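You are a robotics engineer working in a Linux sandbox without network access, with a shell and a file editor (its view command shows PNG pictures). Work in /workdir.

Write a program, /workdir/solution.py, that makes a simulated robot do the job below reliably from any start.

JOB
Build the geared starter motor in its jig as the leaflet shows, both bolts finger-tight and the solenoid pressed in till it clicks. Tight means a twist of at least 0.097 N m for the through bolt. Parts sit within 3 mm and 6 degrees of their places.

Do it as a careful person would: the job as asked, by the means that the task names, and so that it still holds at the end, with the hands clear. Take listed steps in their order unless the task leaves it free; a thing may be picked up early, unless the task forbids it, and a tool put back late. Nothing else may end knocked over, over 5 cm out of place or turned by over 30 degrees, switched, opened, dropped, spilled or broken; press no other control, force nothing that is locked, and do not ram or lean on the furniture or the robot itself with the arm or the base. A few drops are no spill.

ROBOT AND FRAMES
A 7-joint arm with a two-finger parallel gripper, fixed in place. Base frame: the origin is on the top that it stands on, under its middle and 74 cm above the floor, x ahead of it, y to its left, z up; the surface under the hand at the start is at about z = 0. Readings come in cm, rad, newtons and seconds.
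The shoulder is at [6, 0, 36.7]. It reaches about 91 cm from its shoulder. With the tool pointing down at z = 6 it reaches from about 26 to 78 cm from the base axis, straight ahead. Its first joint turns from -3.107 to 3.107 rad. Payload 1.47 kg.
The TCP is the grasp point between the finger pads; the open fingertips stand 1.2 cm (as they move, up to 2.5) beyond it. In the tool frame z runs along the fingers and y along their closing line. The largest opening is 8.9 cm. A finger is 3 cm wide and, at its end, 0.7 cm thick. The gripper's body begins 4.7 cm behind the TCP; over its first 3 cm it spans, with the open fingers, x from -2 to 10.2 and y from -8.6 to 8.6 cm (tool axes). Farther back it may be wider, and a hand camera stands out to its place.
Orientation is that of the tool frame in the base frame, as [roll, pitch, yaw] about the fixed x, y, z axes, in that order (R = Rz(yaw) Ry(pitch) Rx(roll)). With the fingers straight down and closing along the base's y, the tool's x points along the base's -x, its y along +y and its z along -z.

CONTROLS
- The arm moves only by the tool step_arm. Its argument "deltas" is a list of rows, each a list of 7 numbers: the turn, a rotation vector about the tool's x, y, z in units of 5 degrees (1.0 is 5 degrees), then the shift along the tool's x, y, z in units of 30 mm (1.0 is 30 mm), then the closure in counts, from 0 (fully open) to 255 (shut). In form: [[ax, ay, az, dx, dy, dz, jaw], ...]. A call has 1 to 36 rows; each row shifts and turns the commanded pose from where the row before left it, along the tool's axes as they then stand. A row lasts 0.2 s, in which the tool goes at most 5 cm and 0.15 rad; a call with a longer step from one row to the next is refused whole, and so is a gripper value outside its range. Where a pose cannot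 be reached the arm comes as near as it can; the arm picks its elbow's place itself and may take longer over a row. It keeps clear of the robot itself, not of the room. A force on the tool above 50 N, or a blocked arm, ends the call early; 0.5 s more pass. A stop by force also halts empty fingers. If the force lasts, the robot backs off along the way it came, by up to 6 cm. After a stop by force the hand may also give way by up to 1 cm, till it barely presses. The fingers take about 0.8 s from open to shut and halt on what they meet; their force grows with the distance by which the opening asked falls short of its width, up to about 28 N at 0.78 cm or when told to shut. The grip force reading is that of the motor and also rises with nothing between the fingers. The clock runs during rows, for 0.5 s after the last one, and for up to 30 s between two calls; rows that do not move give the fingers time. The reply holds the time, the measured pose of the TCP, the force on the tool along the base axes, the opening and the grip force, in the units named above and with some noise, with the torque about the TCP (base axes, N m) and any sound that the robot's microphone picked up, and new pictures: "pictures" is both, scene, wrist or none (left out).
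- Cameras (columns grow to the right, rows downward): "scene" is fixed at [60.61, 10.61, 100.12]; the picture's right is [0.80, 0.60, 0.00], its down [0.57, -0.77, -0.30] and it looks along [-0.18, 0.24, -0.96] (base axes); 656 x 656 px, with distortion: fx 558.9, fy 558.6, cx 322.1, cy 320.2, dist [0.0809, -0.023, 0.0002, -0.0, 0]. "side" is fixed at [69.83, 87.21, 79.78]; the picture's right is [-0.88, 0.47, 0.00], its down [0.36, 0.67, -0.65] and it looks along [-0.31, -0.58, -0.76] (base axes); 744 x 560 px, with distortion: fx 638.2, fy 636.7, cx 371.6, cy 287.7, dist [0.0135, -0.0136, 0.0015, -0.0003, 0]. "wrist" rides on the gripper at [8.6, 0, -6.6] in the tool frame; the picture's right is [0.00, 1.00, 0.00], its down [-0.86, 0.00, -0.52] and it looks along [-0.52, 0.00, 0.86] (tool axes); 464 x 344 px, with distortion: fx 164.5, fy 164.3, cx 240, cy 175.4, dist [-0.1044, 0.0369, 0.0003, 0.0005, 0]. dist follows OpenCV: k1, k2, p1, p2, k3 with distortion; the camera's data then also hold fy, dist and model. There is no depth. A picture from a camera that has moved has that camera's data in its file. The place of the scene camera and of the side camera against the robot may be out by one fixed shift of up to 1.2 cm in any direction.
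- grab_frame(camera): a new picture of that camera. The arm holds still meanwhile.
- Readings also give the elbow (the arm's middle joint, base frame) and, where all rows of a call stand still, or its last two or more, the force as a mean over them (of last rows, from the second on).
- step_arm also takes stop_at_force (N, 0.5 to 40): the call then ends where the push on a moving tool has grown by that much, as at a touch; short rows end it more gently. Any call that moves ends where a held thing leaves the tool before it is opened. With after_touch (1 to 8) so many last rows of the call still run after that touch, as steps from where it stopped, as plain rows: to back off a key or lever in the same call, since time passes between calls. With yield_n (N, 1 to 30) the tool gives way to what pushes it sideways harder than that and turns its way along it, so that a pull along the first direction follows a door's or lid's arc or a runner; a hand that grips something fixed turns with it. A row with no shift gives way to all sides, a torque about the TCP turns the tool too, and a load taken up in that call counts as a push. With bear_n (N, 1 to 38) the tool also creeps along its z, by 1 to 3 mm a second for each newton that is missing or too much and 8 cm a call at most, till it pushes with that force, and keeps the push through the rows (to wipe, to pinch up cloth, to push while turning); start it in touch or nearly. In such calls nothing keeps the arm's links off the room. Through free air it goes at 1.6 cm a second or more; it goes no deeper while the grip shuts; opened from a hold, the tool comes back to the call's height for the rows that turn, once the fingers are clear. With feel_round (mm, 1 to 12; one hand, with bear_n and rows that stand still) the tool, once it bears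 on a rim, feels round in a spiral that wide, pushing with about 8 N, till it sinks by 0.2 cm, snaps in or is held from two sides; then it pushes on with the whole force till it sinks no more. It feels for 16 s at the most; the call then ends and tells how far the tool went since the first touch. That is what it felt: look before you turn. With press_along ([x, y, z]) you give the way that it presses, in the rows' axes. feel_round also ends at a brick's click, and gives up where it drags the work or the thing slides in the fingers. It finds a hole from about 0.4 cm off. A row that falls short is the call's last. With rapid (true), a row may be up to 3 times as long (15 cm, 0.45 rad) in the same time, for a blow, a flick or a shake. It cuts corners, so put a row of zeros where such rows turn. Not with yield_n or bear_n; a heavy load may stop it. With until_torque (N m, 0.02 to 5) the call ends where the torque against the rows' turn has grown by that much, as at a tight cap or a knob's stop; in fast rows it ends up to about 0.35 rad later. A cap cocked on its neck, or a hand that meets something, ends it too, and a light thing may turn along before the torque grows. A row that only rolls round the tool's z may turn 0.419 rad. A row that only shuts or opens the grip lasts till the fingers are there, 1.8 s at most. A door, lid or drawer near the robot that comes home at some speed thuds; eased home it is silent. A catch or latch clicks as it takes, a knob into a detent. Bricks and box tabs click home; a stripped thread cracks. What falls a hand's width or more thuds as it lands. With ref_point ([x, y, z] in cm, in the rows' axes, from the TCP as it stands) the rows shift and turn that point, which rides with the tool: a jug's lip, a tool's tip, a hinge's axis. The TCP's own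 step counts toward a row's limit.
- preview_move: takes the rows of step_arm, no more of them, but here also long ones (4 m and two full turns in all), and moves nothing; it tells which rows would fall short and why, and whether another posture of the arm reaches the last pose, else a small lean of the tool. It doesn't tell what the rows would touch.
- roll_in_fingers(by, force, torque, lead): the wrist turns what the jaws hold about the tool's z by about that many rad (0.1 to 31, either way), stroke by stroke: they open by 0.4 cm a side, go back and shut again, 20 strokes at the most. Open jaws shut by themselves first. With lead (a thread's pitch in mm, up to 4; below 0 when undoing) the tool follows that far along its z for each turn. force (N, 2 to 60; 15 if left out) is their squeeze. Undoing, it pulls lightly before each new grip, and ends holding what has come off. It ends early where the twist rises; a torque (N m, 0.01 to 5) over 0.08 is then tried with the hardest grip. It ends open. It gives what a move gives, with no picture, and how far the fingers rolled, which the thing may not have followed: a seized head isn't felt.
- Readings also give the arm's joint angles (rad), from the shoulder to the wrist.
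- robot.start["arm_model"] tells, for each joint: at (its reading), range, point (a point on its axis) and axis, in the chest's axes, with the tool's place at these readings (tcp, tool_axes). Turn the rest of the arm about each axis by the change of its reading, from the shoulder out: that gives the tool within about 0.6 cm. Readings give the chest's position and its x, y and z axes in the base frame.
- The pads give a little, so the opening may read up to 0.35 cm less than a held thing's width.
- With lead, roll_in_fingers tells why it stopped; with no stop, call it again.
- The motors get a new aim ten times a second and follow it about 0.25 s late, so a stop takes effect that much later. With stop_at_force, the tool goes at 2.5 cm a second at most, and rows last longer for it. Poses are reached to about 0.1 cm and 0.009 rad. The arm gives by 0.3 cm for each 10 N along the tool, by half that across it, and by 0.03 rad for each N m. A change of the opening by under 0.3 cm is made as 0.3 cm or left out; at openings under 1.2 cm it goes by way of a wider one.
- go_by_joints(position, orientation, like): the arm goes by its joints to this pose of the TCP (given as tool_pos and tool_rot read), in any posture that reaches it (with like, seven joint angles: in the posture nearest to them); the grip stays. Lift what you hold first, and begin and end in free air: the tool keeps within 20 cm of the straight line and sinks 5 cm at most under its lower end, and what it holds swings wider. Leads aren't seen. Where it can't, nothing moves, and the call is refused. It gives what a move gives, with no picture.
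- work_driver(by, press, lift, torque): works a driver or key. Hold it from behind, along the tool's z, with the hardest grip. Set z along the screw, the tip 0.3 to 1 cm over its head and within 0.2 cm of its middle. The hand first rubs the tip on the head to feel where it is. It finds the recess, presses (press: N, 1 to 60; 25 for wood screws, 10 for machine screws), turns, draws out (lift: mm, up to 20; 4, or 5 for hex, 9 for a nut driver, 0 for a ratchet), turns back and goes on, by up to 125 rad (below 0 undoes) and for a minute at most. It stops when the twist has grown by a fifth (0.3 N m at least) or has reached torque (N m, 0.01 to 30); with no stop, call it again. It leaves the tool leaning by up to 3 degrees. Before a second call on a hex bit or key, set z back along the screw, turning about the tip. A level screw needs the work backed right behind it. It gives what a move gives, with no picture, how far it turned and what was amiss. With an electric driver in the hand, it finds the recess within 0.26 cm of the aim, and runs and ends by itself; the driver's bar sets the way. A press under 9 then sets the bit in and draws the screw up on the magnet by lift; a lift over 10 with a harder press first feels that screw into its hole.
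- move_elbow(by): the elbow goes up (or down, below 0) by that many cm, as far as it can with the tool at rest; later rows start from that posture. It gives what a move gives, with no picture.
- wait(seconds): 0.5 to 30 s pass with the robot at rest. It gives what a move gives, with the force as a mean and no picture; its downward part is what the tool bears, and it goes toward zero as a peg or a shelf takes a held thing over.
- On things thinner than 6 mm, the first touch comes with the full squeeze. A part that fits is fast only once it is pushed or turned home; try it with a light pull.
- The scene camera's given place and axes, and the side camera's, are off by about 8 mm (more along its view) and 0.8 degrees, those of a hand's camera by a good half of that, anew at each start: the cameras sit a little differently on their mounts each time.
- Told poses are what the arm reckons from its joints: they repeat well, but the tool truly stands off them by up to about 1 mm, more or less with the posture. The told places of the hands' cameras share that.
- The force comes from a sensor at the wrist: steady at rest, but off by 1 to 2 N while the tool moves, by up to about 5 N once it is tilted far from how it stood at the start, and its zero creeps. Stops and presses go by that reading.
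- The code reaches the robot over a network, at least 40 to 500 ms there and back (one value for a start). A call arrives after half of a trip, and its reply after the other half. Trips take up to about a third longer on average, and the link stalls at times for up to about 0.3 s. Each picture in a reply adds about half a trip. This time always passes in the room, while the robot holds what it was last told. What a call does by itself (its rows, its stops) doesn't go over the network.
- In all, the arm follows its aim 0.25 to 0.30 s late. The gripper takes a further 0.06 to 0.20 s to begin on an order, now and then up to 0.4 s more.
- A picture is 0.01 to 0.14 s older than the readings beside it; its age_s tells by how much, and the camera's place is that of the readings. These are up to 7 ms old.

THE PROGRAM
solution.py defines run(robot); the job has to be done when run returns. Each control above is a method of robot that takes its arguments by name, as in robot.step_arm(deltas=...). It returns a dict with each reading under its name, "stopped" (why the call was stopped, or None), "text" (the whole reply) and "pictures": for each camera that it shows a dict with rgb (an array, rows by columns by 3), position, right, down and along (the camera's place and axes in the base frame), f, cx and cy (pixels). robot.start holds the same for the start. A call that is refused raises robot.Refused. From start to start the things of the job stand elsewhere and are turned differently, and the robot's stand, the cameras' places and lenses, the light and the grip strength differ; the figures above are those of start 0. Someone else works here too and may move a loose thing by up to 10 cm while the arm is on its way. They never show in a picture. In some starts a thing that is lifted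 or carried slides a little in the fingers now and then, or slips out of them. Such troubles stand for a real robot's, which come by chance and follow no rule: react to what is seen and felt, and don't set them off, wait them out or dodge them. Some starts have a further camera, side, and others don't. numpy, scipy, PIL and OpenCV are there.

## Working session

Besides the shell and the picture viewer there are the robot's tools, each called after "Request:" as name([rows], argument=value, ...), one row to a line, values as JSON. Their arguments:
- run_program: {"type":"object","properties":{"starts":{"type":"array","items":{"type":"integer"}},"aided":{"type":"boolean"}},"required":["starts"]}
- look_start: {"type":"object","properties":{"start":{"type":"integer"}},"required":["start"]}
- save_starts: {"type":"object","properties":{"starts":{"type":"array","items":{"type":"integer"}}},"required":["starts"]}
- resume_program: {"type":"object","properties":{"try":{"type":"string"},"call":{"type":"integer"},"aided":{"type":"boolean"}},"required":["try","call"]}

Start 0 reads:
t: 0.0
tool_pos: [6.69, 45.91, 29.66]
tool_rot: [3.142, 0.0, -3.142]
wrist_force: [0.0, 0.0, 0.0]
torque: [0.0, 0.0, 0.0]
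grip_width: 8.88
gripper_force: 0.0
joint angles: [1.433, -0.002, 0.122, 2.133, 0.0, 1.011, -1.587]
elbow: [6.09, 5.23, 66.0]
chest position: [0.01, 0.0, 36.69]
chest axes: [[1.0, 0.0, 0.0], [0.0, 1.0, 0.0], [0.0, 0.0, 1.0]]
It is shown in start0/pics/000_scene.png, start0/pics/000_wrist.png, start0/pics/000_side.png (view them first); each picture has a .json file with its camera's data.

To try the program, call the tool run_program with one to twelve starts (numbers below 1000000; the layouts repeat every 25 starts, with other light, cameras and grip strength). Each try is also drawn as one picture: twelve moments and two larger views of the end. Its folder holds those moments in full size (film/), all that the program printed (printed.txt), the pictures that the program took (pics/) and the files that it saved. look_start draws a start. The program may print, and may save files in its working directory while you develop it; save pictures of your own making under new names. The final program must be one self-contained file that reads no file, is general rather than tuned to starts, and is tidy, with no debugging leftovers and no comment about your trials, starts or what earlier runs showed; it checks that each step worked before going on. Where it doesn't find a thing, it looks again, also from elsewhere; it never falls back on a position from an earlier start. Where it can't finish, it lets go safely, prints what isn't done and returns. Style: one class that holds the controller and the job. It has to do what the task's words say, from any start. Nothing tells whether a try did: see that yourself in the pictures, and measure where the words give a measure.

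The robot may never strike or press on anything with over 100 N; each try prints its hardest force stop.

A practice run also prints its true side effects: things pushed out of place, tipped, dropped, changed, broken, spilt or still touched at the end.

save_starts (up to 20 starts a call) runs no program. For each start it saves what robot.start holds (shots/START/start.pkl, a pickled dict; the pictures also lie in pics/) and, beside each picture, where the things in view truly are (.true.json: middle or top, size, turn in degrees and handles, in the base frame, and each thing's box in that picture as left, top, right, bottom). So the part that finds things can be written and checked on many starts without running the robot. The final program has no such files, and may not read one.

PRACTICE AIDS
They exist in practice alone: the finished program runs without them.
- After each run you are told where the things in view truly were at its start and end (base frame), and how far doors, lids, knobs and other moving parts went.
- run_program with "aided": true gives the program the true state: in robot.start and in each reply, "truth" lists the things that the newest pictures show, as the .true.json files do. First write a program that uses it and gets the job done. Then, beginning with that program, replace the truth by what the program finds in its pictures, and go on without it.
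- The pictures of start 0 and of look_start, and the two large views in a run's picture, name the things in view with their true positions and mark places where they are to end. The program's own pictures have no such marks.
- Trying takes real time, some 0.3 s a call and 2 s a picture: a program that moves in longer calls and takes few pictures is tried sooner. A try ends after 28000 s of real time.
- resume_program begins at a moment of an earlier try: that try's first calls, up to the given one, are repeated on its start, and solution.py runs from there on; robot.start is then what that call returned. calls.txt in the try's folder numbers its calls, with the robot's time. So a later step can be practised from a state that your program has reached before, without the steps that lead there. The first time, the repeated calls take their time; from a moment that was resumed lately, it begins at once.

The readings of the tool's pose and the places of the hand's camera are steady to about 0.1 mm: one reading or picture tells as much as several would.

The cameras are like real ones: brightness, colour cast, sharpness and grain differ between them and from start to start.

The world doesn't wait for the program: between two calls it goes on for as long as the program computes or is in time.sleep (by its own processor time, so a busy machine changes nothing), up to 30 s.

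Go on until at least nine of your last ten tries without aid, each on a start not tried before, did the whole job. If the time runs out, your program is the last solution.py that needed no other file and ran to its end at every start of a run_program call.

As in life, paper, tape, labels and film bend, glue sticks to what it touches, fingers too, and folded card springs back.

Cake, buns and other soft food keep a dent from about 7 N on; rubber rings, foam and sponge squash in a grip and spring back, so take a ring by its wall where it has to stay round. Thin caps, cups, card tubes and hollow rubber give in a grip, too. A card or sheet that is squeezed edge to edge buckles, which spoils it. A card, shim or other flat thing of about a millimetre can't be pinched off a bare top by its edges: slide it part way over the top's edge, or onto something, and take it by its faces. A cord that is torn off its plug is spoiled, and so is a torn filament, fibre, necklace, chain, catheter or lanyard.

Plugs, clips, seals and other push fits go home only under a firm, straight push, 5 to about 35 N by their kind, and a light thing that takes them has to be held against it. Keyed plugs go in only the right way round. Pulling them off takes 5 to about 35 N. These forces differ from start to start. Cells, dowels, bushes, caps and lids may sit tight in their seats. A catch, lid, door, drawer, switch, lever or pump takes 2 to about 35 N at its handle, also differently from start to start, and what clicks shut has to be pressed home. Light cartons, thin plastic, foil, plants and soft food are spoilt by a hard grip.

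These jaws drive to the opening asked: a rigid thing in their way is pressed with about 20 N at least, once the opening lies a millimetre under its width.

```bash
cd /workdir; ls -laR . | head -50; cat start0/pics/*.json; nproc; free -g; python3 -c "import cv2, scipy, numpy; print(cv2.__version__, scipy.__version__, numpy.__version__)"; python3 --version; pip list 2>/dev/null
```

```text
.:
total 16
drwxr-xr-x  4 agent agent 4096 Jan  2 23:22 .
drwxr-xr-x 22 root  root  4096 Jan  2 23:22 ..
drwxr-xr-x  2 agent agent 4096 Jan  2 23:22 pics
drwxr-xr-x  3 agent agent 4096 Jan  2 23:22 start0

./pics:
total 8
drwxr-xr-x 2 agent agent 4096 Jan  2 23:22 .
drwxr-xr-x 4 agent agent 4096 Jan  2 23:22 ..

./start0:
total 12
drwxr-xr-x 3 agent agent 4096 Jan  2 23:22 .
drwxr-xr-x 4 agent agent 4096 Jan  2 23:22 ..
drwxr-xr-x 2 agent agent 4096 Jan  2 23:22 pics

./start0/pics:
total 1432
drwxr-xr-x 2 agent agent   4096 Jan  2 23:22 .
drwxr-xr-x 3 agent agent   4096 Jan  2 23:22 ..
-rw-r--r-- 1 agent agent    269 Jan  1  1970 000_scene.json
-rw-r--r-- 1 agent agent 580963 Jan  1  1970 000_scene.png
-rw-r--r-- 1 agent agent    273 Jan  1  1970 000_side.json
-rw-r--r-- 1 agent agent 624524 Jan  1  1970 000_side.png
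-rw-r--r-- 1 agent agent    268 Jan  1  1970 000_wrist.json
-rw-r--r-- 1 agent agent 235622 Jan  1  1970 000_wrist.png
{"position": [60.61, 10.61, 100.12], "right": [0.8027, 0.5963, 0.0], "down": [0.5697, -0.7669, -0.2953], "along": [-0.1761, 0.2371, -0.9554], "f": 558.9, "cx": 322.1, "cy": 320.2, "fy": 558.6, "dist": [0.0809, -0.023, 0.0002, -0.0, 0], "model": "radial", "age_s": 0.04}{"position": [69.83, 87.21, 79.78], "right": [-0.8821, 0.471, 0.0], "down": [0.3568, 0.6683, -0.6528], "along": [-0.3075, -0.5759, -0.7575], "f": 638.2, "cx": 371.6, "cy": 287.7, "fy": 636.7, "dist": [0.0135, -0.0136, 0.0015, -0.0003, 0], "model": "radial", "age_s": 0.101}{"position": [-1.96, 45.83, 36.32], "right": [0.0001, 1.0, 0.001], "down": [0.8567, -0.0007, 0.5159], "along": [0.5159, 0.0008, -0.8567], "f": 164.5, "cx": 240.0, "cy": 175.4, "fy": 164.3, "dist": [-0.1044, 0.0369, 0.0003, 0.0005, 0], "model": "radial", "age_s": 0.02}2
               total        used        free      shared  buff/cache   available
Mem:               3           0           3           0           0           3
Swap:              0           0           0
4.12.0 1.16.1 2.3.5
Python 3.13.15
```

View /workdir/start0/pics/000_scene.png

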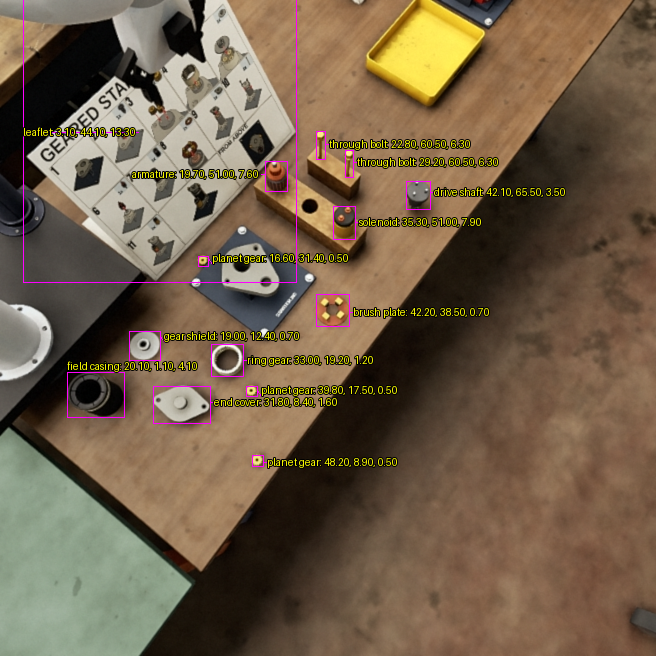

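View /workdir/start0/pics/000_wrist.png

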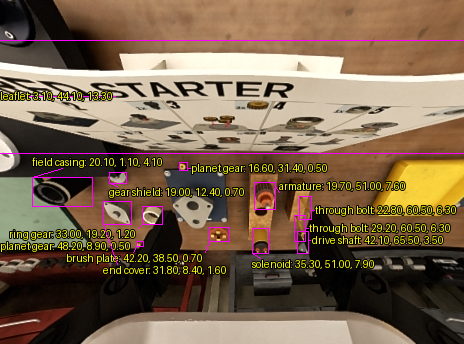

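View /workdir/start0/pics/000_side.png

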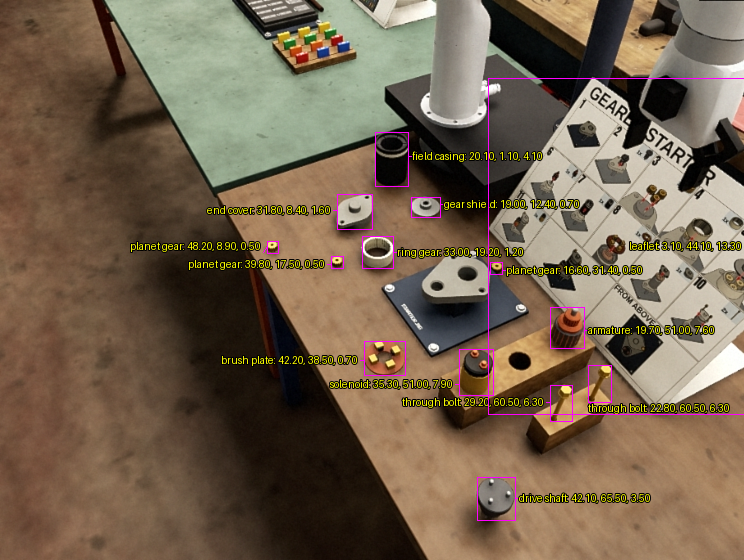

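Request:
save_starts(starts=[0,1,2,3,4,5,6,7,8,9,10,11])

```text
shots/0: start.pkl, pics/000_scene.true.json, pics/000_wrist.true.json, pics/000_side.true.json
shots/1: start.pkl, pics/000_scene.true.json, pics/000_wrist.true.json, pics/000_side.true.json
shots/2: start.pkl, pics/000_scene.true.json, pics/000_wrist.true.json, pics/000_side.true.json
shots/3: start.pkl, pics/000_scene.true.json, pics/000_wrist.true.json, pics/000_side.true.json
shots/4: start.pkl, pics/000_scene.true.json, pics/000_wrist.true.json, pics/000_side.true.json
shots/5: start.pkl, pics/000_scene.true.json, pics/000_wrist.true.json, pics/000_side.true.json
shots/6: start.pkl, pics/000_scene.true.json, pics/000_wrist.true.json, pics/000_side.true.json
shots/7: start.pkl, pics/000_scene.true.json, pics/000_wrist.true.json, pics/000_side.true.json
shots/8: start.pkl, pics/000_scene.true.json, pics/000_wrist.true.json, pics/000_side.true.json
shots/9: start.pkl, pics/000_scene.true.json, pics/000_wrist.true.json, pics/000_side.true.json
shots/10: start.pkl, pics/000_scene.true.json, pics/000_wrist.true.json, pics/000_side.true.json
shots/11: start.pkl, pics/000_scene.true.json, pics/000_wrist.true.json, pics/000_side.true.json
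```

Request:
look_start(start=1)

```text
t: 0.0
tool_pos: [47.22, 21.41, 33.15]
tool_rot: [3.142, 0.002, -3.141]
wrist_force: [0.0, 0.0, 0.0]
torque: [0.0, 0.0, 0.0]
grip_width: 8.87
gripper_force: 0.1
joint angles: [0.375, -0.019, 0.103, 2.049, 0.002, 1.11, -2.663]
elbow: [10.08, 2.22, 66.09]
chest position: [0.0, -0.0, 36.69]
chest axes: [[1.0, 0.0004, 0.0], [-0.0004, 1.0, 0.0], [0.0, 0.0, 1.0]]
pictures: runs/002_start1/pics/000_scene.png, runs/002_start1/pics/000_wrist.png, runs/002_start1/pics/000_side.png
```

```bash
cd /workdir; ls -R shots/0 runs; cat shots/0/pics/000_scene.true.json; echo; python3 -c "
import pickle
d=pickle.load(open('shots/0/start.pkl','rb'))
for k,v in d.items():
    if k=='pictures':
        for c,p in v.items(): print(c,{a:(b if a!='rgb' else b.shape) for a,b in p.items()})
    else: print(k,v)
"
```

```text
runs:
002_start1

runs/002_start1:
pics

runs/002_start1/pics:
000_scene.json
000_scene.png
000_side.json
000_side.png
000_wrist.json
000_wrist.png

shots/0:
pics
start.pkl

shots/0/pics:
000_scene.json
000_scene.png
000_scene.true.json
000_side.json
000_side.png
000_side.true.json
000_wrist.json
000_wrist.png
000_wrist.true.json
{"time_s": 0.0, "things": [{"name": "drive shaft", "centre": [42.1, 65.5, 3.5], "size": [4.4, 4.4, 7.0], "yaw": 52.0, "tilt": 0, "foot_top_z": [0.0, 7.0], "box": [406, 181, 430, 209]}, {"name": "planet gear", "centre": [16.6, 31.4, 0.5], "size": [1.6, 1.6, 1.0], "yaw": 155.0, "tilt": 0, "foot_top_z": [0.0, 1.0], "box": [198, 256, 208, 266]}, {"name": "planet gear", "centre": [39.8, 17.5, 0.5], "size": [1.6, 1.6, 1.0], "yaw": 145.0, "tilt": 0, "foot_top_z": [0.0, 1.0], "box": [246, 386, 257, 396]}, {"name": "planet gear", "centre": [48.2, 8.9, 0.5], "size": [1.6, 1.6, 1.0], "yaw": -81.0, "tilt": 0, "foot_top_z":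 [0.0, 1.0], "box": [252, 455, 263, 466]}, {"name": "ring gear", "centre": [33.0, 19.2, 1.2], "size": [5.4, 5.4, 2.4], "yaw": -32.0, "tilt": 0, "foot_top_z": [0.0, 2.4], "box": [211, 344, 243, 376]}, {"name": "gear shield", "centre": [19.0, 12.4, 0.7], "size": [5.4, 5.4, 1.4], "yaw": 176.0, "tilt": 0, "foot_top_z": [0.0, 1.4], "box": [129, 331, 160, 360]}, {"name": "armature", "centre": [19.7, 51.0, 7.6], "size": [4.0, 4.0, 9.8], "yaw": 90.0, "tilt": 0, "foot_top_z": [2.7, 12.5], "box": [265, 161, 287, 191]}, {"name": "field casing", "centre": [20.1, 1.1, 4.1], "size": [6.2, 6.2, 8.2], "yaw": 4.0, "tilt": 0, "foot_top_z": [0.0, 8.2], "box": [67, 372, 124, 417]}, {"name": "brush plate", "centre": [42.2, 38.5, 0.7], "size": [6.2, 6.2, 1.3], "yaw": -93.0, "tilt": 0, "foot_top_z": [0.0, 1.3], "box": [316, 294, 349, 326]}, {"name": "end cover", "centre": [31.8, 8.4, 1.6], "size": [9.8, 6.2, 3.2], "yaw": -151.0, "tilt": 0, "foot_top_z": [0.0, 3.2], "box": [153, 386, 210, 423]}, {"name": "through bolt", "centre": [29.2, 60.5, 6.3], "size": [1.5, 1.5, 12.6], "yaw": 90.0, "tilt": 0, "foot_top_z": [0.0, 12.6], "box": [345, 150, 353, 177]}, {"name": "through bolt", "centre": [22.8, 60.5, 6.3], "size": [1.5, 1.5, 12.6], "yaw": 90.0, "tilt": 0, "foot_top_z": [0.0, 12.6], "box": [316, 131, 325, 159]}, {"name": "solenoid", "centre": [35.3, 51.0, 7.9], "size": [4.0, 4.0, 7.6], "yaw": 90.0, "tilt": 0, "foot_top_z": [4.1, 11.7], "box": [333, 206, 355, 239]}, {"name": "leaflet", "centre": [3.1, 44.1, 13.3], "size": [42.0, 19.3, 26.5], "yaw": 89.0, "tilt": 0, "foot_top_z": [0.0, 26.5], "box": [23, -21, 296, 282]}]}
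stopped None
text t: 0.0
tool_pos: [6.69, 45.91, 29.66]
tool_rot: [3.142, 0.0, -3.142]
wrist_force: [0.0, 0.0, 0.0]
torque: [0.0, 0.0, 0.0]
grip_width: 8.88
gripper_force: 0.0
joint angles: [1.433, -0.002, 0.122, 2.133, 0.0, 1.011, -1.587]
elbow: [6.09, 5.23, 66.0]
chest position: [0.01, 0.0, 36.69]
chest axes: [[1.0, 0.0, 0.0], [0.0, 1.0, 0.0], [0.0, 0.0, 1.0]]
t 0.0
tool_pos [6.69, 45.91, 29.66]
tool_rot [3.142, 0.0, -3.142]
wrist_force [0.0, 0.0, 0.0]
torque [0.0, 0.0, 0.0]
grip_width 8.88
gripper_force 0.0
joint angles [1.433, -0.002, 0.122, 2.133, 0.0, 1.011, -1.587]
elbow [6.09, 5.23, 66.0]
chest position [0.01, 0.0, 36.69]
chest axes [[1.0, 0.0, 0.0], [0.0, 1.0, 0.0], [0.0, 0.0, 1.0]]
scene {'position': array([ 60.61,  10.61, 100.12]), 'right': array([0.8027, 0.5963, 0.    ]), 'down': array([ 0.5697, -0.7669, -0.2953]), 'along': array([-0.1761,  0.2371, -0.9554]), 'f': 558.9, 'cx': 322.1, 'cy': 320.2, 'fy': 558.6, 'dist': array([ 0.0809, -0.023 ,  0.0002, -0.    ,  0.    ]), 'model': 'radial', 'age_s': 0.04, 'rgb': (656, 656, 3)}
wrist {'position': array([-1.96, 45.83, 36.32]), 'right': array([1.e-04, 1.e+00, 1.e-03]), 'down': array([ 8.567e-01, -7.000e-04,  5.159e-01]), 'along': array([ 5.159e-01,  8.000e-04, -8.567e-01]), 'f': 164.5, 'cx': 240.0, 'cy': 175.4, 'fy': 164.3, 'dist': array([-0.1044,  0.0369,  0.0003,  0.0005,  0.    ]), 'model': 'radial', 'age_s': 0.02, 'rgb': (344, 464, 3)}
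side {'position': array([69.83, 87.21, 79.78]), 'right': array([-0.8821,  0.471 ,  0.    ]), 'down': array([ 0.3568,  0.6683, -0.6528]), 'along': array([-0.3075, -0.5759, -0.7575]), 'f': 638.2, 'cx': 371.6, 'cy': 287.7, 'fy': 636.7, 'dist': array([ 0.0135, -0.0136,  0.0015, -0.0003,  0.    ]), 'model': 'radial', 'age_s': 0.101, 'rgb': (560, 744, 3)}
arm_model {'at': [1.43292, -0.00192, 0.12252, 2.13367, 0.00017, 1.00985, -1.58598], 'range': [[-3.05433, 3.05433], [-2.02458, 2.05949], [-3.05433, 3.05433], [-0.05236, 3.15905], [-3.05433, 3.05433], [-1.65806, 3.10669], [-3.05433, 3.05433]], 'point': [[6.0, 0.0, 0.0], [6.0, 0.0, 0.0], [5.99, -0.06, 29.3], [6.07, 5.19, 29.31], [6.58, 38.31, 17.66], [6.58, 38.31, 17.66], [6.7, 45.91, 7.96]], 'axis': [[0.0, 0.0, 1.0], [-0.9905, 0.1374, 0.0], [-0.0003, -0.0019, 1.0], [-0.9999, 0.0153, -0.0002], [0.013, 0.8467, -0.532], [-0.9999, 0.0154, -0.0001], [0.0001, 0.0, -1.0]], 'slides': [False, False, False, False, False, False, False], 'tcp': [6.7, 45.91, -7.02], 'tool_axes': [[-1.0, 0.0001, -0.0001], [0.0001, 1.0, -0.0001], [0.0001, 0.0, -1.0]]}
```

View /workdir/runs/002_start1/pics/000_scene.png

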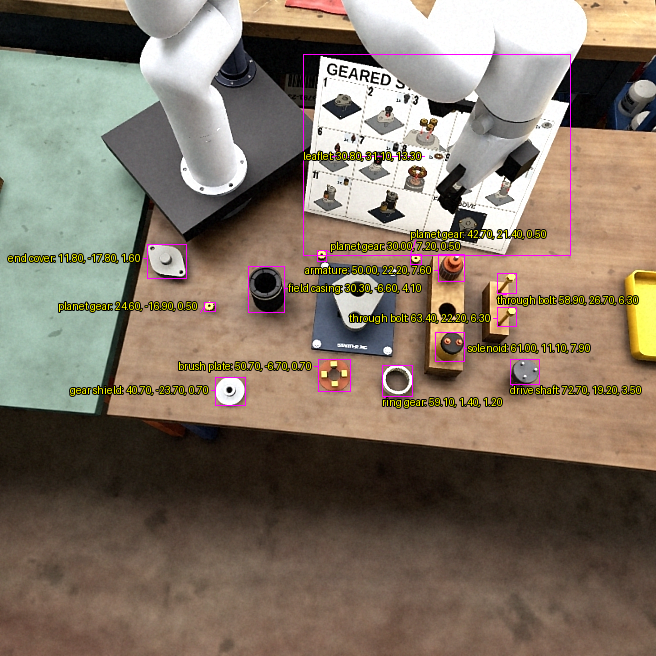

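View /workdir/runs/002_start1/pics/000_side.png

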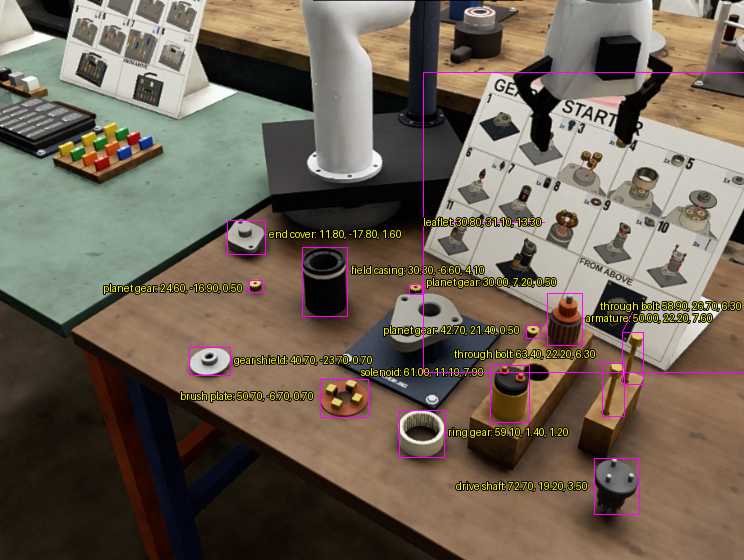

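```bash
cd /workdir; mkdir -p dev; cat > dev/mont.py <<'E'
import pickle,sys,cv2,numpy as np
ids=[int(a) for a in sys.argv[2:]]
ims=[]
for i in ids:
    d=pickle.load(open(f'shots/{i}/start.pkl','rb'))
    im=d['pictures']['scene']['rgb'][:,:,::-1].copy()
    im=cv2.resize(im,(656,656))
    cv2.putText(im,str(i),(10,30),0,1,(0,255,255),2)
    ims.append(im)
while len(ims)%3: ims.append(np.zeros_like(ims[0]))
cv2.imwrite(sys.argv[1],np.vstack([np.hstack(ims[i:i+3]) for i in range(0,len(ims),3)]))
E
python3 dev/mont.py dev/m1.png 2 3 4 5 6 7; python3 - <<'E'
import json,pickle,numpy as np
for i in range(12):
    d=pickle.load(open(f'/workdir/shots/{i}/start.pkl','rb'))
    print(i,d['tool_pos'],d['tool_rot'],d['chest position'],{c:(p['rgb'].shape,p['f']) for c,p in d['pictures'].items()}, d['pictures']['scene']['position'])
    t=json.load(open(f'/workdir/shots/{i}/pics/000_scene.true.json'))
    print('   ',' | '.join(f"{x['name'][:9]} {x['centre']} {x['yaw']:.0f}"+(f" t{x['tilt']}" if x['tilt'] else '') for x in t['things']))
E
```

```text
0 [6.69, 45.91, 29.66] [3.142, 0.0, -3.142] [0.01, 0.0, 36.69] {'scene': ((656, 656, 3), 558.9), 'wrist': ((344, 464, 3), 164.5), 'side': ((560, 744, 3), 638.2)} [ 60.61  10.61 100.12]
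    drive sha [42.1, 65.5, 3.5] 52 | planet ge [16.6, 31.4, 0.5] 155 | planet ge [39.8, 17.5, 0.5] 145 | planet ge [48.2, 8.9, 0.5] -81 | ring gear [33.0, 19.2, 1.2] -32 | gear shie [19.0, 12.4, 0.7] 176 | armature [19.7, 51.0, 7.6] 90 | field cas [20.1, 1.1, 4.1] 4 | brush pla [42.2, 38.5, 0.7] -93 | end cover [31.8, 8.4, 1.6] -151 | through b [29.2, 60.5, 6.3] 90 | through b [22.8, 60.5, 6.3] 90 | solenoid [35.3, 51.0, 7.9] 90 | leaflet [3.1, 44.1, 13.3] 89
1 [47.22, 21.41, 33.15] [3.142, 0.002, -3.141] [0.0, -0.0, 36.69] {'scene': ((656, 656, 3), 553.8), 'wrist': ((344, 464, 3), 164.5), 'side': ((560, 744, 3), 743.2)} [ 70.07 -24.41 102.58]
    drive sha [72.7, 19.2, 3.5] 82 | planet ge [24.6, -16.9, 0.5] -15 | planet ge [30.0, 7.2, 0.5] 167 | planet ge [42.7, 21.4, 0.5] -125 | ring gear [59.1, 1.4, 1.2] -130 | gear shie [40.7, -23.7, 0.7] 142 | armature [50.0, 22.2, 7.6] 45 | field cas [30.3, -6.6, 4.1] -118 | brush pla [50.7, -6.7, 0.7] 143 | end cover [11.8, -17.8, 1.6] 10 | through b [63.4, 22.2, 6.3] 45 | through b [58.9, 26.7, 6.3] 45 | solenoid [61.0, 11.1, 7.9] 45 | leaflet [30.8, 31.1, 13.3] 37
2 [30.31, 39.06, 36.77] [3.141, 0.0, 3.141] [0.0, 0.0, 36.7] {'scene': ((656, 656, 3), 649.8), 'wrist': ((344, 464, 3), 164.5), 'side': ((560, 744, 3), 666.3)} [ 56.75 -21.03 107.13]
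    drive sha [65.1, 2.4, 3.5] 170 | planet ge [55.3, 7.0, 0.5] 93 | planet ge [40.4, -11.7, 0.5] 110 | planet ge [40.6, 16.9, 0.5] 21 | ring gear [30.7, -16.9, 1.2] -149 | gear shie [35.4, -23.8, 0.7] 58 | armature [50.0, 22.2, 7.6] 45 | field cas [21.0, -8.3, 4.1] 131 | brush pla [48.1, -8.8, 0.7] -76 | end cover [11.8, -20.2, 1.6] -172 | through b [63.4, 22.2, 6.3] 45 | through b [58.9, 26.7, 6.3] 45 | solenoid [61.0, 11.1, 7.9] 45 | leaflet [31.1, 31.3, 13.3] 42
3 [44.01, -20.3, 36.08] [3.141, 0.0, 3.141] [0.0, -0.01, 36.7] {'scene': ((656, 656, 3), 695.1), 'wrist': ((344, 464, 3), 164.5), 'side': ((560, 744, 3), 761.7)} [ 54.73 -46.43  96.11]
    drive sha [27.8, -25.8, 3.5] 162 | planet ge [38.4, -62.6, 0.5] 106 | planet ge [34.5, -30.0, 0.5] 118 | planet ge [16.3, -25.5, 0.5] -30 | ring gear [35.1, -40.4, 1.2] -29 | gear shie [30.8, -68.4, 0.7] -100 | armature [14.7, -19.0, 7.6] 90 | field cas [11.2, -54.3, 4.1] -76 | brush pla [34.5, -53.4, 0.7] -154 | end cover [17.0, -70.1, 1.6] 162 | through b [24.2, -9.5, 6.3] 90 | through b [17.8, -9.5, 6.3] 90 | solenoid [30.3, -19.0, 7.9] 90
4 [39.95, -24.92, 33.75] [3.142, 0.0, -3.142] [-0.0, -0.02, 36.7] {'scene': ((656, 656, 3), 661.5), 'wrist': ((344, 464, 3), 164.5), 'side': ((560, 744, 3), 673.7)} [ 69.24  19.33 105.21]
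    drive sha [55.1, 1.4, 3.5] 134 | planet ge [35.6, -6.2, 0.5] 166 | planet ge [33.3, -21.9, 0.5] 122 | planet ge [76.5, -12.1, 0.5] -51 | ring gear [60.1, -11.4, 1.2] 71 | gear shie [67.8, -16.6, 0.7] 84 | armature [27.4, -6.6, 7.6] 135 | field cas [50.5, -31.1, 4.1] 85 | brush pla [67.4, -33.3, 0.7] -86 | end cover [58.5, -45.4, 1.6] 56 | through b [27.4, 6.9, 6.3] 135 | through b [22.8, 2.3, 6.3] 135 | solenoid [38.4, 4.4, 7.9] 135 | leaflet [27.2, -37.3, 13.3] 129
5 [9.15, 43.7, 27.16] [3.141, 0.0, 3.141] [0.01, -0.02, 36.7] {'scene': ((656, 656, 3), 589.8), 'wrist': ((344, 464, 3), 164.5), 'side': ((560, 744, 3), 639.4)} [ 55.94  28.18 107.56]
    drive sha [45.9, 57.2, 3.5] -163 | planet ge [26.9, 17.2, 0.5] -77 | planet ge [41.2, 35.9, 0.5] 27 | planet ge [15.7, 36.5, 0.5] 154 | ring gear [47.1, 21.6, 1.2] -1 | gear shie [30.5, 1.0, 0.7] -29 | armature [19.7, 51.0, 7.6] 90 | field cas [19.5, 14.0, 4.1] -31 | brush pla [38.2, 23.6, 0.7] 61 | end cover [43.3, 9.5, 1.6] 24 | through b [29.2, 60.5, 6.3] 90 | through b [22.8, 60.5, 6.3] 90 | solenoid [35.3, 51.0, 7.9] 90 | leaflet [-0.5, 45.0, 13.3] 97
6 [37.33, -3.33, 36.95] [3.141, 0.0, -3.142] [-0.0, 0.01, 36.71] {'scene': ((656, 656, 3), 583.6), 'wrist': ((344, 464, 3), 164.5), 'side': ((560, 744, 3), 678.2)} [ 60.81  44.7  102.94]
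    drive sha [35.8, 13.5, 3.5] 81 | planet ge [34.8, 4.6, 0.5] 90 | planet ge [30.4, 1.4, 0.5] -142 | planet ge [52.5, 38.2, 0.5] 66 | ring gear [25.9, 11.3, 1.2] 34 | gear shie [52.9, 13.7, 0.7] -42 | armature [24.7, 46.0, 7.6] 90 | field cas [19.5, 1.0, 4.1] 51 | brush pla [48.1, 29.6, 0.7] 101 | end cover [39.1, -5.7, 1.6] 179 | through b [34.2, 55.5, 6.3] 90 | through b [27.8, 55.5, 6.3] 90 | solenoid [40.3, 46.0, 7.9] 90
7 [40.17, 9.92, 33.82] [-3.138, 0.0, 3.141] [-0.0, -0.0, 36.7] {'scene': ((656, 656, 3), 723.0), 'wrist': ((344, 464, 3), 164.5), 'side': ((560, 744, 3), 761.7)} [66.87  0.83 95.88]
    drive sha [39.0, -4.5, 3.5] 108 | planet ge [60.0, -12.6, 0.5] 114 | planet ge [76.6, -17.4, 0.5] 141 | planet ge [57.2, -18.0, 0.5] 8 | ring gear [50.2, 4.7, 1.2] -94 | gear shie [55.0, -6.9, 0.7] 88 | armature [27.4, -6.6, 7.6] 135 | field cas [51.9, -37.1, 4.1] 16 | brush pla [68.5, -16.2, 0.7] 70 | end cover [69.4, -31.0, 1.6] 125 | through b [27.4, 6.9, 6.3] 135 | through b [22.8, 2.3, 6.3] 135 | solenoid [38.4, 4.5, 7.9] 135
8 [38.81, 18.26, 32.06] [3.141, 0.0, 3.142] [0.0, -0.01, 36.72] {'scene': ((656, 656, 3), 712.3), 'wrist': ((344, 464, 3), 164.5), 'side': ((560, 744, 3), 761.7)} [46.89 64.82 97.31]
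    drive sha [31.8, 34.8, 3.5] 168 | planet ge [68.7, 27.3, 0.5] 107 | planet ge [73.6, 29.9, 0.5] -32 | planet ge [67.1, 15.8, 0.5] -165 | ring gear [34.7, 48.1, 1.2] -113 | gear shie [43.8, 52.6, 0.7] 24 | armature [24.0, 24.7, 7.6] -180 | field cas [71.0, 49.6, 4.1] 45 | brush pla [52.2, 23.6, 0.7] -109 | end cover [59.0, 40.9, 1.6] -141 | through b [14.5, 34.2, 6.3] -180 | through b [14.5, 27.8, 6.3] -180 | solenoid [24.0, 40.3, 7.9] -180 | leaflet [37.5, 0.8, 13.3] -167
9 [38.54, 28.68, 27.66] [3.141, 0.0, 3.142] [-0.01, -0.01, 36.71] {'scene': ((656, 656, 3), 885.3), 'wrist': ((344, 464, 3), 164.5), 'side': ((560, 744, 3), 680.2)} [ 76.24  26.44 135.71]
    drive sha [44.1, 39.3, 3.5] -168 | planet ge [21.4, 43.3, 0.5] 147 | planet ge [16.5, 23.1, 0.5] -12 | planet ge [35.2, -4.7, 0.5] -34 | ring gear [40.8, 17.7, 1.2] 153 | gear shie [42.3, 7.3, 0.7] 75 | armature [19.7, 51.0, 7.6] 90 | field cas [23.5, 19.5, 4.1] -97 | brush pla [33.1, 6.4, 0.7] 77 | end cover [20.5, 5.9, 1.6] -76 | through b [29.2, 60.5, 6.3] 90 | through b [22.8, 60.5, 6.3] 90 | solenoid [35.3, 51.0, 7.9] 90 | leaflet [2.4, 44.8, 13.3] 87
10 [43.8, -16.75, 34.92] [-3.141, 0.0, 3.141] [0.01, -0.01, 36.7] {'scene': ((656, 656, 3), 681.7), 'wrist': ((344, 464, 3), 164.5), 'side': ((560, 744, 3), 761.7)} [ 66.91 -25.71 101.6 ]
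    drive sha [34.1, 13.7, 3.5] -11 | planet ge [60.0, -1.7, 0.5] -41 | planet ge [41.5, -16.3, 0.5] -5 | planet ge [57.4, 4.1, 0.5] -39 | ring gear [34.8, -25.0, 1.2] -104 | gear shie [50.1, -10.4, 0.7] -133 | armature [50.0, 22.2, 7.6] 45 | field cas [32.8, -0.7, 4.1] 154 | brush pla [38.9, -7.4, 0.7] 46 | end cover [18.9, -20.5, 1.6] -71 | through b [63.4, 22.2, 6.3] 45 | through b [58.9, 26.7, 6.3] 45 | solenoid [61.0, 11.1, 7.9] 45
11 [47.0, -25.46, 27.5] [-3.14, 0.001, 3.14] [-0.01, 0.0, 36.72] {'scene': ((656, 656, 3), 596.0), 'wrist': ((344, 464, 3), 164.5), 'side': ((560, 744, 3), 587.2)} [ 70.42   9.14 104.64]
    drive sha [49.9, 20.3, 3.5] -122 | planet ge [62.1, -19.3, 0.5] 99 | planet ge [44.9, -17.1, 0.5] -37 | planet ge [70.9, -37.6, 0.5] -63 | ring gear [69.4, -13.7, 1.2] 26 | gear shie [61.2, -32.1, 0.7] -158 | armature [30.9, 4.0, 7.6] 135 | field cas [58.5, 7.4, 4.1] -175 | brush pla [77.1, -29.1, 0.7] 154 | end cover [73.1, -2.6, 1.6] -143 | through b [30.9, 17.5, 6.3] 135 | through b [26.4, 12.9, 6.3] 135 | solenoid [41.9, 15.1, 7.9] 135 | leaflet [26.6, -24.1, 13.3] 134
```

View /workdir/dev/m1.png

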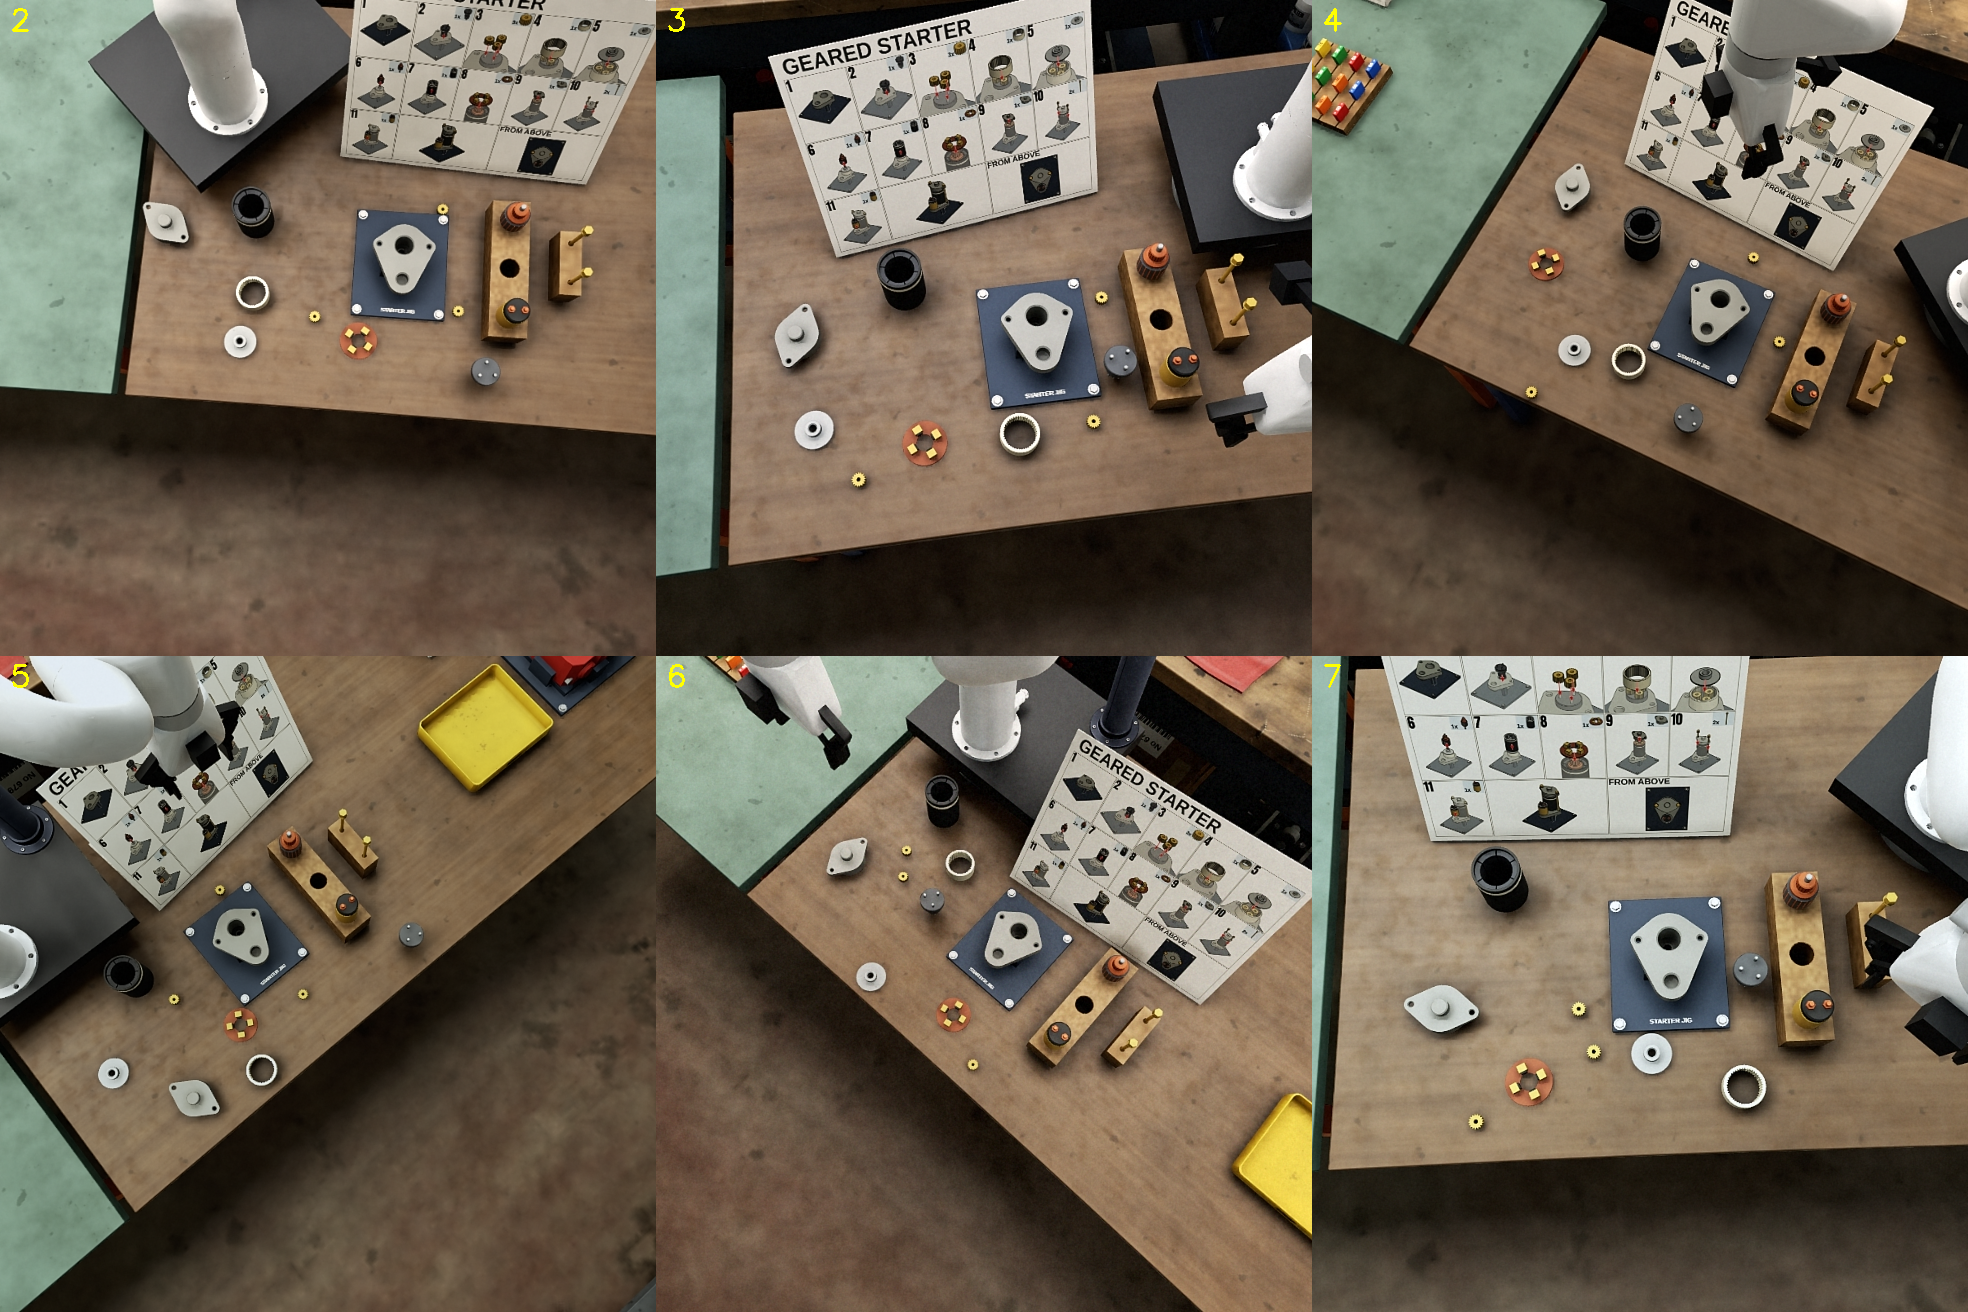

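Request:
save_starts(starts=[12,13,14,15,16,17,18,19,20,21,22,23,24])

```text
shots/12: start.pkl, pics/000_scene.true.json, pics/000_wrist.true.json, pics/000_side.true.json
shots/13: start.pkl, pics/000_scene.true.json, pics/000_wrist.true.json, pics/000_side.true.json
shots/14: start.pkl, pics/000_scene.true.json, pics/000_wrist.true.json, pics/000_side.true.json
shots/15: start.pkl, pics/000_scene.true.json, pics/000_wrist.true.json, pics/000_side.true.json
shots/16: start.pkl, pics/000_scene.true.json, pics/000_wrist.true.json, pics/000_side.true.json
shots/17: start.pkl, pics/000_scene.true.json, pics/000_wrist.true.json, pics/000_side.true.json
shots/18: start.pkl, pics/000_scene.true.json, pics/000_wrist.true.json, pics/000_side.true.json
shots/19: start.pkl, pics/000_scene.true.json, pics/000_wrist.true.json, pics/000_side.true.json
shots/20: start.pkl, pics/000_scene.true.json, pics/000_wrist.true.json, pics/000_side.true.json
shots/21: start.pkl, pics/000_scene.true.json, pics/000_wrist.true.json, pics/000_side.true.json
shots/22: start.pkl, pics/000_scene.true.json, pics/000_wrist.true.json, pics/000_side.true.json
shots/23: start.pkl, pics/000_scene.true.json, pics/000_wrist.true.json, pics/000_side.true.json
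shots/24: start.pkl, pics/000_scene.true.json, pics/000_wrist.true.json, pics/000_side.true.json
```

```bash
cd /workdir; python3 - <<'E'
import json,pickle,numpy as np,glob
for i in range(25):
    d=pickle.load(open(f'/workdir/shots/{i}/start.pkl','rb'))
    T={}
    for f in glob.glob(f'/workdir/shots/{i}/pics/*.true.json'):
        for x in json.load(open(f))['things']:
            T[(x['name'],tuple(x['centre']))]=x
    T=list(T.values())
    a=[x for x in T if x['name']=='armature'][0]
    th=np.radians(a['yaw']);R=np.array([[np.cos(th),np.sin(th)],[-np.sin(th),np.cos(th)]])
    o=np.array(a['centre'][:2])
    f=lambda p:np.round(R@(np.array(p[:2])-o),1).tolist()
    print(i,list(d['pictures']),len(T),'base',f([0,0]),a['yaw'],'tool',f(d['tool_pos']),d['tool_pos'][2],'rmin/max %.0f %.0f'%(min(np.hypot(*x['centre'][:2]) for x in T if x['name']!='leaflet'),max(np.hypot(*x['centre'][:2]) for x in T)), ' '.join(f"{x['name'][:5]}{f(x['centre'])}" for x in T if x['name'] in('leaflet','solenoid','drive shaft','field casing')), [x['name'] for x in T if x['tilt']])
E
```

```text
0 ['scene', 'wrist', 'side'] 14 base [-51.0, 19.7] 90.0 tool [-5.1, 13.0] 29.66 rmin/max 20 78 drive[14.5, -22.4] field[-49.9, -0.4] solen[0.0, -15.6] leafl[-6.9, 16.6] []
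1 ['scene', 'wrist', 'side'] 14 base [-51.1, 19.7] 45.0 tool [-2.5, 1.4] 33.15 rmin/max 21 75 drive[13.9, -18.2] field[-34.3, -6.4] solen[-0.1, -15.6] leafl[-7.3, 19.9] []
2 ['scene', 'wrist', 'side'] 14 base [-51.1, 19.7] 45.0 tool [-2.0, 25.8] 36.77 rmin/max 23 67 drive[-3.3, -24.7] field[-42.1, -1.1] solen[-0.1, -15.6] leafl[-6.9, 19.8] []
3 ['scene', 'wrist', 'side'] 13 base [19.0, 14.7] 90.0 tool [-1.3, -29.3] 36.08 rmin/max 20 75 drive[-6.8, -13.1] field[-35.3, 3.5] solen[0.0, -15.6] []
4 ['scene', 'wrist', 'side'] 14 base [24.0, 14.7] 135.0 tool [-21.8, 4.1] 33.75 rmin/max 23 77 drive[-13.9, -25.2] field[-33.7, 1.0] solen[0.0, -15.6] leafl[-21.6, 21.8] []
5 ['scene', 'wrist', 'side'] 14 base [-51.0, 19.7] 90.0 tool [-7.3, 10.5] 27.16 rmin/max 24 73 drive[6.2, -26.2] field[-37.0, 0.2] solen[0.0, -15.6] leafl[-6.0, 20.2] []
6 ['scene', 'wrist', 'side'] 13 base [-46.0, 24.7] 90.0 tool [-49.3, -12.6] 36.95 rmin/max 20 65 drive[-32.5, -11.1] field[-45.0, 5.2] solen[0.0, -15.6] []
7 ['scene', 'wrist', 'side'] 13 base [24.0, 14.7] 135.0 tool [2.7, -20.7] 33.82 rmin/max 23 79 drive[-6.7, -9.7] field[-38.9, 4.2] solen[0.1, -15.6] []
8 ['scene', 'wrist', 'side'] 14 base [24.0, 24.7] -180.0 tool [-14.8, 6.4] 32.06 rmin/max 31 87 drive[-7.8, -10.1] field[-47.0, -24.9] solen[-0.0, -15.6] leafl[-13.5, 23.9] []
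9 ['scene', 'wrist', 'side'] 14 base [-51.0, 19.7] 90.0 tool [-22.3, -18.8] 27.66 rmin/max 21 67 drive[-11.7, -24.4] field[-31.5, -3.8] solen[0.0, -15.6] leafl[-6.2, 17.3] []
10 ['scene', 'wrist', 'side'] 13 base [-51.1, 19.7] 45.0 tool [-31.9, -23.2] 34.92 rmin/max 28 67 drive[-17.3, 5.2] field[-28.4, -4.0] solen[-0.1, -15.6] []
11 ['scene', 'wrist', 'side'] 14 base [19.0, 24.7] 135.0 tool [-32.2, 9.4] 27.5 rmin/max 29 82 drive[-1.9, -25.0] field[-17.1, -21.9] solen[0.1, -15.6] leafl[-16.8, 22.9] []
12 ['scene', 'wrist', 'side'] 14 base [14.0, 19.7] 90.0 tool [-28.8, 5.2] 26.75 rmin/max 23 77 drive[-19.5, 3.8] field[-38.9, 1.9] solen[0.0, -15.6] leafl[-25.3, 20.5] []
13 ['scene', 'wrist', 'side'] 14 base [29.0, 19.7] -180.0 tool [-15.4, 6.5] 30.01 rmin/max 30 88 drive[-29.8, -14.4] field[-39.2, 1.8] solen[-0.0, -15.6] leafl[-10.6, 21.9] []
14 ['scene', 'wrist', 'side'] 14 base [24.0, 24.7] -180.0 tool [-20.8, 6.7] 30.96 rmin/max 31 88 drive[-10.5, 4.4] field[-29.7, -18.5] solen[-0.0, -15.6] leafl[-27.2, 21.4] []
15 ['scene', 'wrist', 'side'] 13 base [19.0, 19.7] 135.0 tool [-0.1, -21.1] 36.12 rmin/max 25 85 drive[12.1, -21.4] field[-36.3, -8.4] solen[0.0, -15.6] []
16 ['scene', 'wrist', 'side'] 14 base [29.0, 19.7] -180.0 tool [-15.4, 3.6] 32.99 rmin/max 30 85 drive[-8.9, 3.9] field[-31.3, -0.7] solen[-0.0, -15.6] leafl[-10.6, 21.7] []
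17 ['scene', 'wrist', 'side'] 14 base [14.0, 19.7] 90.0 tool [-21.1, -4.3] 36.7 rmin/max 23 76 drive[-12.3, -26.0] field[-49.2, -11.6] solen[0.0, -15.6] leafl[-20.7, 20.9] []
18 ['scene', 'wrist', 'side'] 14 base [19.0, 24.7] 135.0 tool [-7.3, -13.4] 27.71 rmin/max 29 78 drive[-6.9, -15.3] field[-43.0, -1.3] solen[0.1, -15.6] leafl[-24.0, 18.2] []
19 ['scene', 'wrist', 'side'] 13 base [19.0, 24.7] 135.0 tool [7.2, -20.0] 35.68 rmin/max 29 83 drive[15.7, -6.2] field[-29.4, -12.0] solen[0.1, -15.6] []
20 ['scene', 'wrist', 'side'] 13 base [24.0, 19.7] 135.0 tool [5.8, -23.8] 36.25 rmin/max 27 83 drive[-18.2, 3.3] field[-53.5, -4.9] solen[0.0, -15.6] []
21 ['scene', 'wrist', 'side'] 14 base [29.0, 19.7] -180.0 tool [20.8, -23.9] 32.62 rmin/max 28 84 drive[-2.0, -27.0] field[-30.1, 1.1] solen[-0.0, -15.6] []
22 ['scene', 'wrist', 'side'] 14 base [19.0, 24.7] 135.0 tool [-18.6, -2.3] 29.24 rmin/max 29 78 drive[-7.6, -5.5] field[-48.7, 6.0] solen[0.1, -15.6] leafl[-19.8, 17.0] []
23 ['scene', 'wrist', 'side'] 13 base [14.0, 19.7] 90.0 tool [-6.2, -15.6] 28.87 rmin/max 23 79 drive[-4.1, -22.6] field[-30.0, -7.7] solen[0.0, -15.6] []
24 ['scene', 'wrist', 'side'] 14 base [29.0, 19.7] 180.0 tool [-16.5, 11.3] 31.3 rmin/max 30 87 drive[-30.1, -24.6] field[-50.7, 6.8] solen[0.0, -15.6] leafl[-13.9, 22.9] []
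```

```bash
cd /workdir; cat > dev/base.py <<'E'
import numpy as np, pickle, time
from scipy.spatial.transform import Rotation as Rot

def down(yaw, tilt=0.0):
    """tool x points along yaw (horizontal), z down; tilt>0 leans z toward tool x."""
    c, s = np.cos(yaw), np.sin(yaw)
    R = np.array([[c, s, 0], [s, -c, 0], [0, 0, -1.0]])
    return R @ Rot.from_rotvec([0, tilt, 0]).as_matrix()

class B:
    def __init__(s, robot):
        s.r = robot; s.note(robot.start); s.jaw = 0; s.shots = []
    def note(s, o):
        s.o = o
        s.p = np.array(o['tool_pos'], float); s.R = Rot.from_euler('xyz', o['tool_rot']).as_matrix()
        s.q = np.array(o['joint angles'])
        return o
    def rows(s, p, R, p0=None, R0=None, v=4.0, w=0.13):
        p0 = s.p if p0 is None else p0; R0 = s.R if R0 is None else R0
        d = np.array(p, float) - p0; rv = Rot.from_matrix(R0.T @ R).as_rotvec()
        n = int(max(1, np.ceil(np.linalg.norm(d) / v), np.ceil(np.linalg.norm(rv) / w)))
        out = []; Rc = R0
        for i in range(n):
            out.append([*map(float, np.degrees(rv / n) / 5), *map(float, Rc.T @ d / n / 3), s.jaw])
            Rc = Rc @ Rot.from_rotvec(rv / n).as_matrix()
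        return out
    def move(s, p, R=None, v=4.0, **kw):
        R = s.R if R is None else R
        rows = s.rows(p, R, v=v)
        for i in range(0, len(rows), 36):
            o = s.note(s.r.step_arm(deltas=rows[i:i + 36], **kw))
            if o['stopped']: print('STOPPED', o['stopped']); break
        print('move', np.round(p, 2), 'err', np.round(s.p - p, 2), np.round(Rot.from_matrix(R.T @ s.R).as_rotvec(), 3), 'q', s.q, 't', s.o['t'], 'F', s.o['wrist_force'])
        return o
    def shot(s, tag, cam='wrist'):
        o = s.r.grab_frame(camera=cam)
        s.shots.append((tag, o, s.o))
        return o
    def save(s):
        pickle.dump(s.shots, open('shots.pkl', 'wb'))
E
cat dev/base.py > solution.py; cat >> solution.py <<'E'

def run(robot):
    b = B(robot)
    T = robot.start['truth']
    print(T)
    L = [t for t in T if t['name'] == 'leaflet'][0]
    yaw = np.radians(L['yaw']); u = np.array([np.cos(yaw), np.sin(yaw), 0]); back = np.array([-u[1], u[0], 0])
    a = np.radians(63)
    up = back * np.cos(a) + np.array([0, 0, np.sin(a)]); n = -back * np.sin(a) + np.array([0, 0, np.cos(a)])
    foot = np.array([*L['centre'][:2], 0]) - back * 9.65
    try:
        b.move([b.p[0], b.p[1], 40])
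        b.move([45, 12, 40], down(np.radians(-120)))
        o = b.shot('scene', 'scene'); print(o.keys()); print(o['text'])
        b.shot('side', 'side')
        R = down(yaw - np.pi / 2, np.radians(-35))
        b.move([45, 12, 35], down(np.radians(-60)))
        print(b.o['text'])
        for h, xs in ((25, (-14, -5, 5, 14)), (17, (14, 5, -5, -14)), (11, (-14, -5, 4))):
            for x in xs:
                p = foot + u * x + up * h + n * 4.5
                rows = b.rows(p, R)
                print(robot.preview_move(deltas=rows[:36]))
                b.move(p, R)
                b.shot(f'leaf{h}_{x}')
    finally:
        b.save()
E
```

```text
(no output)
```

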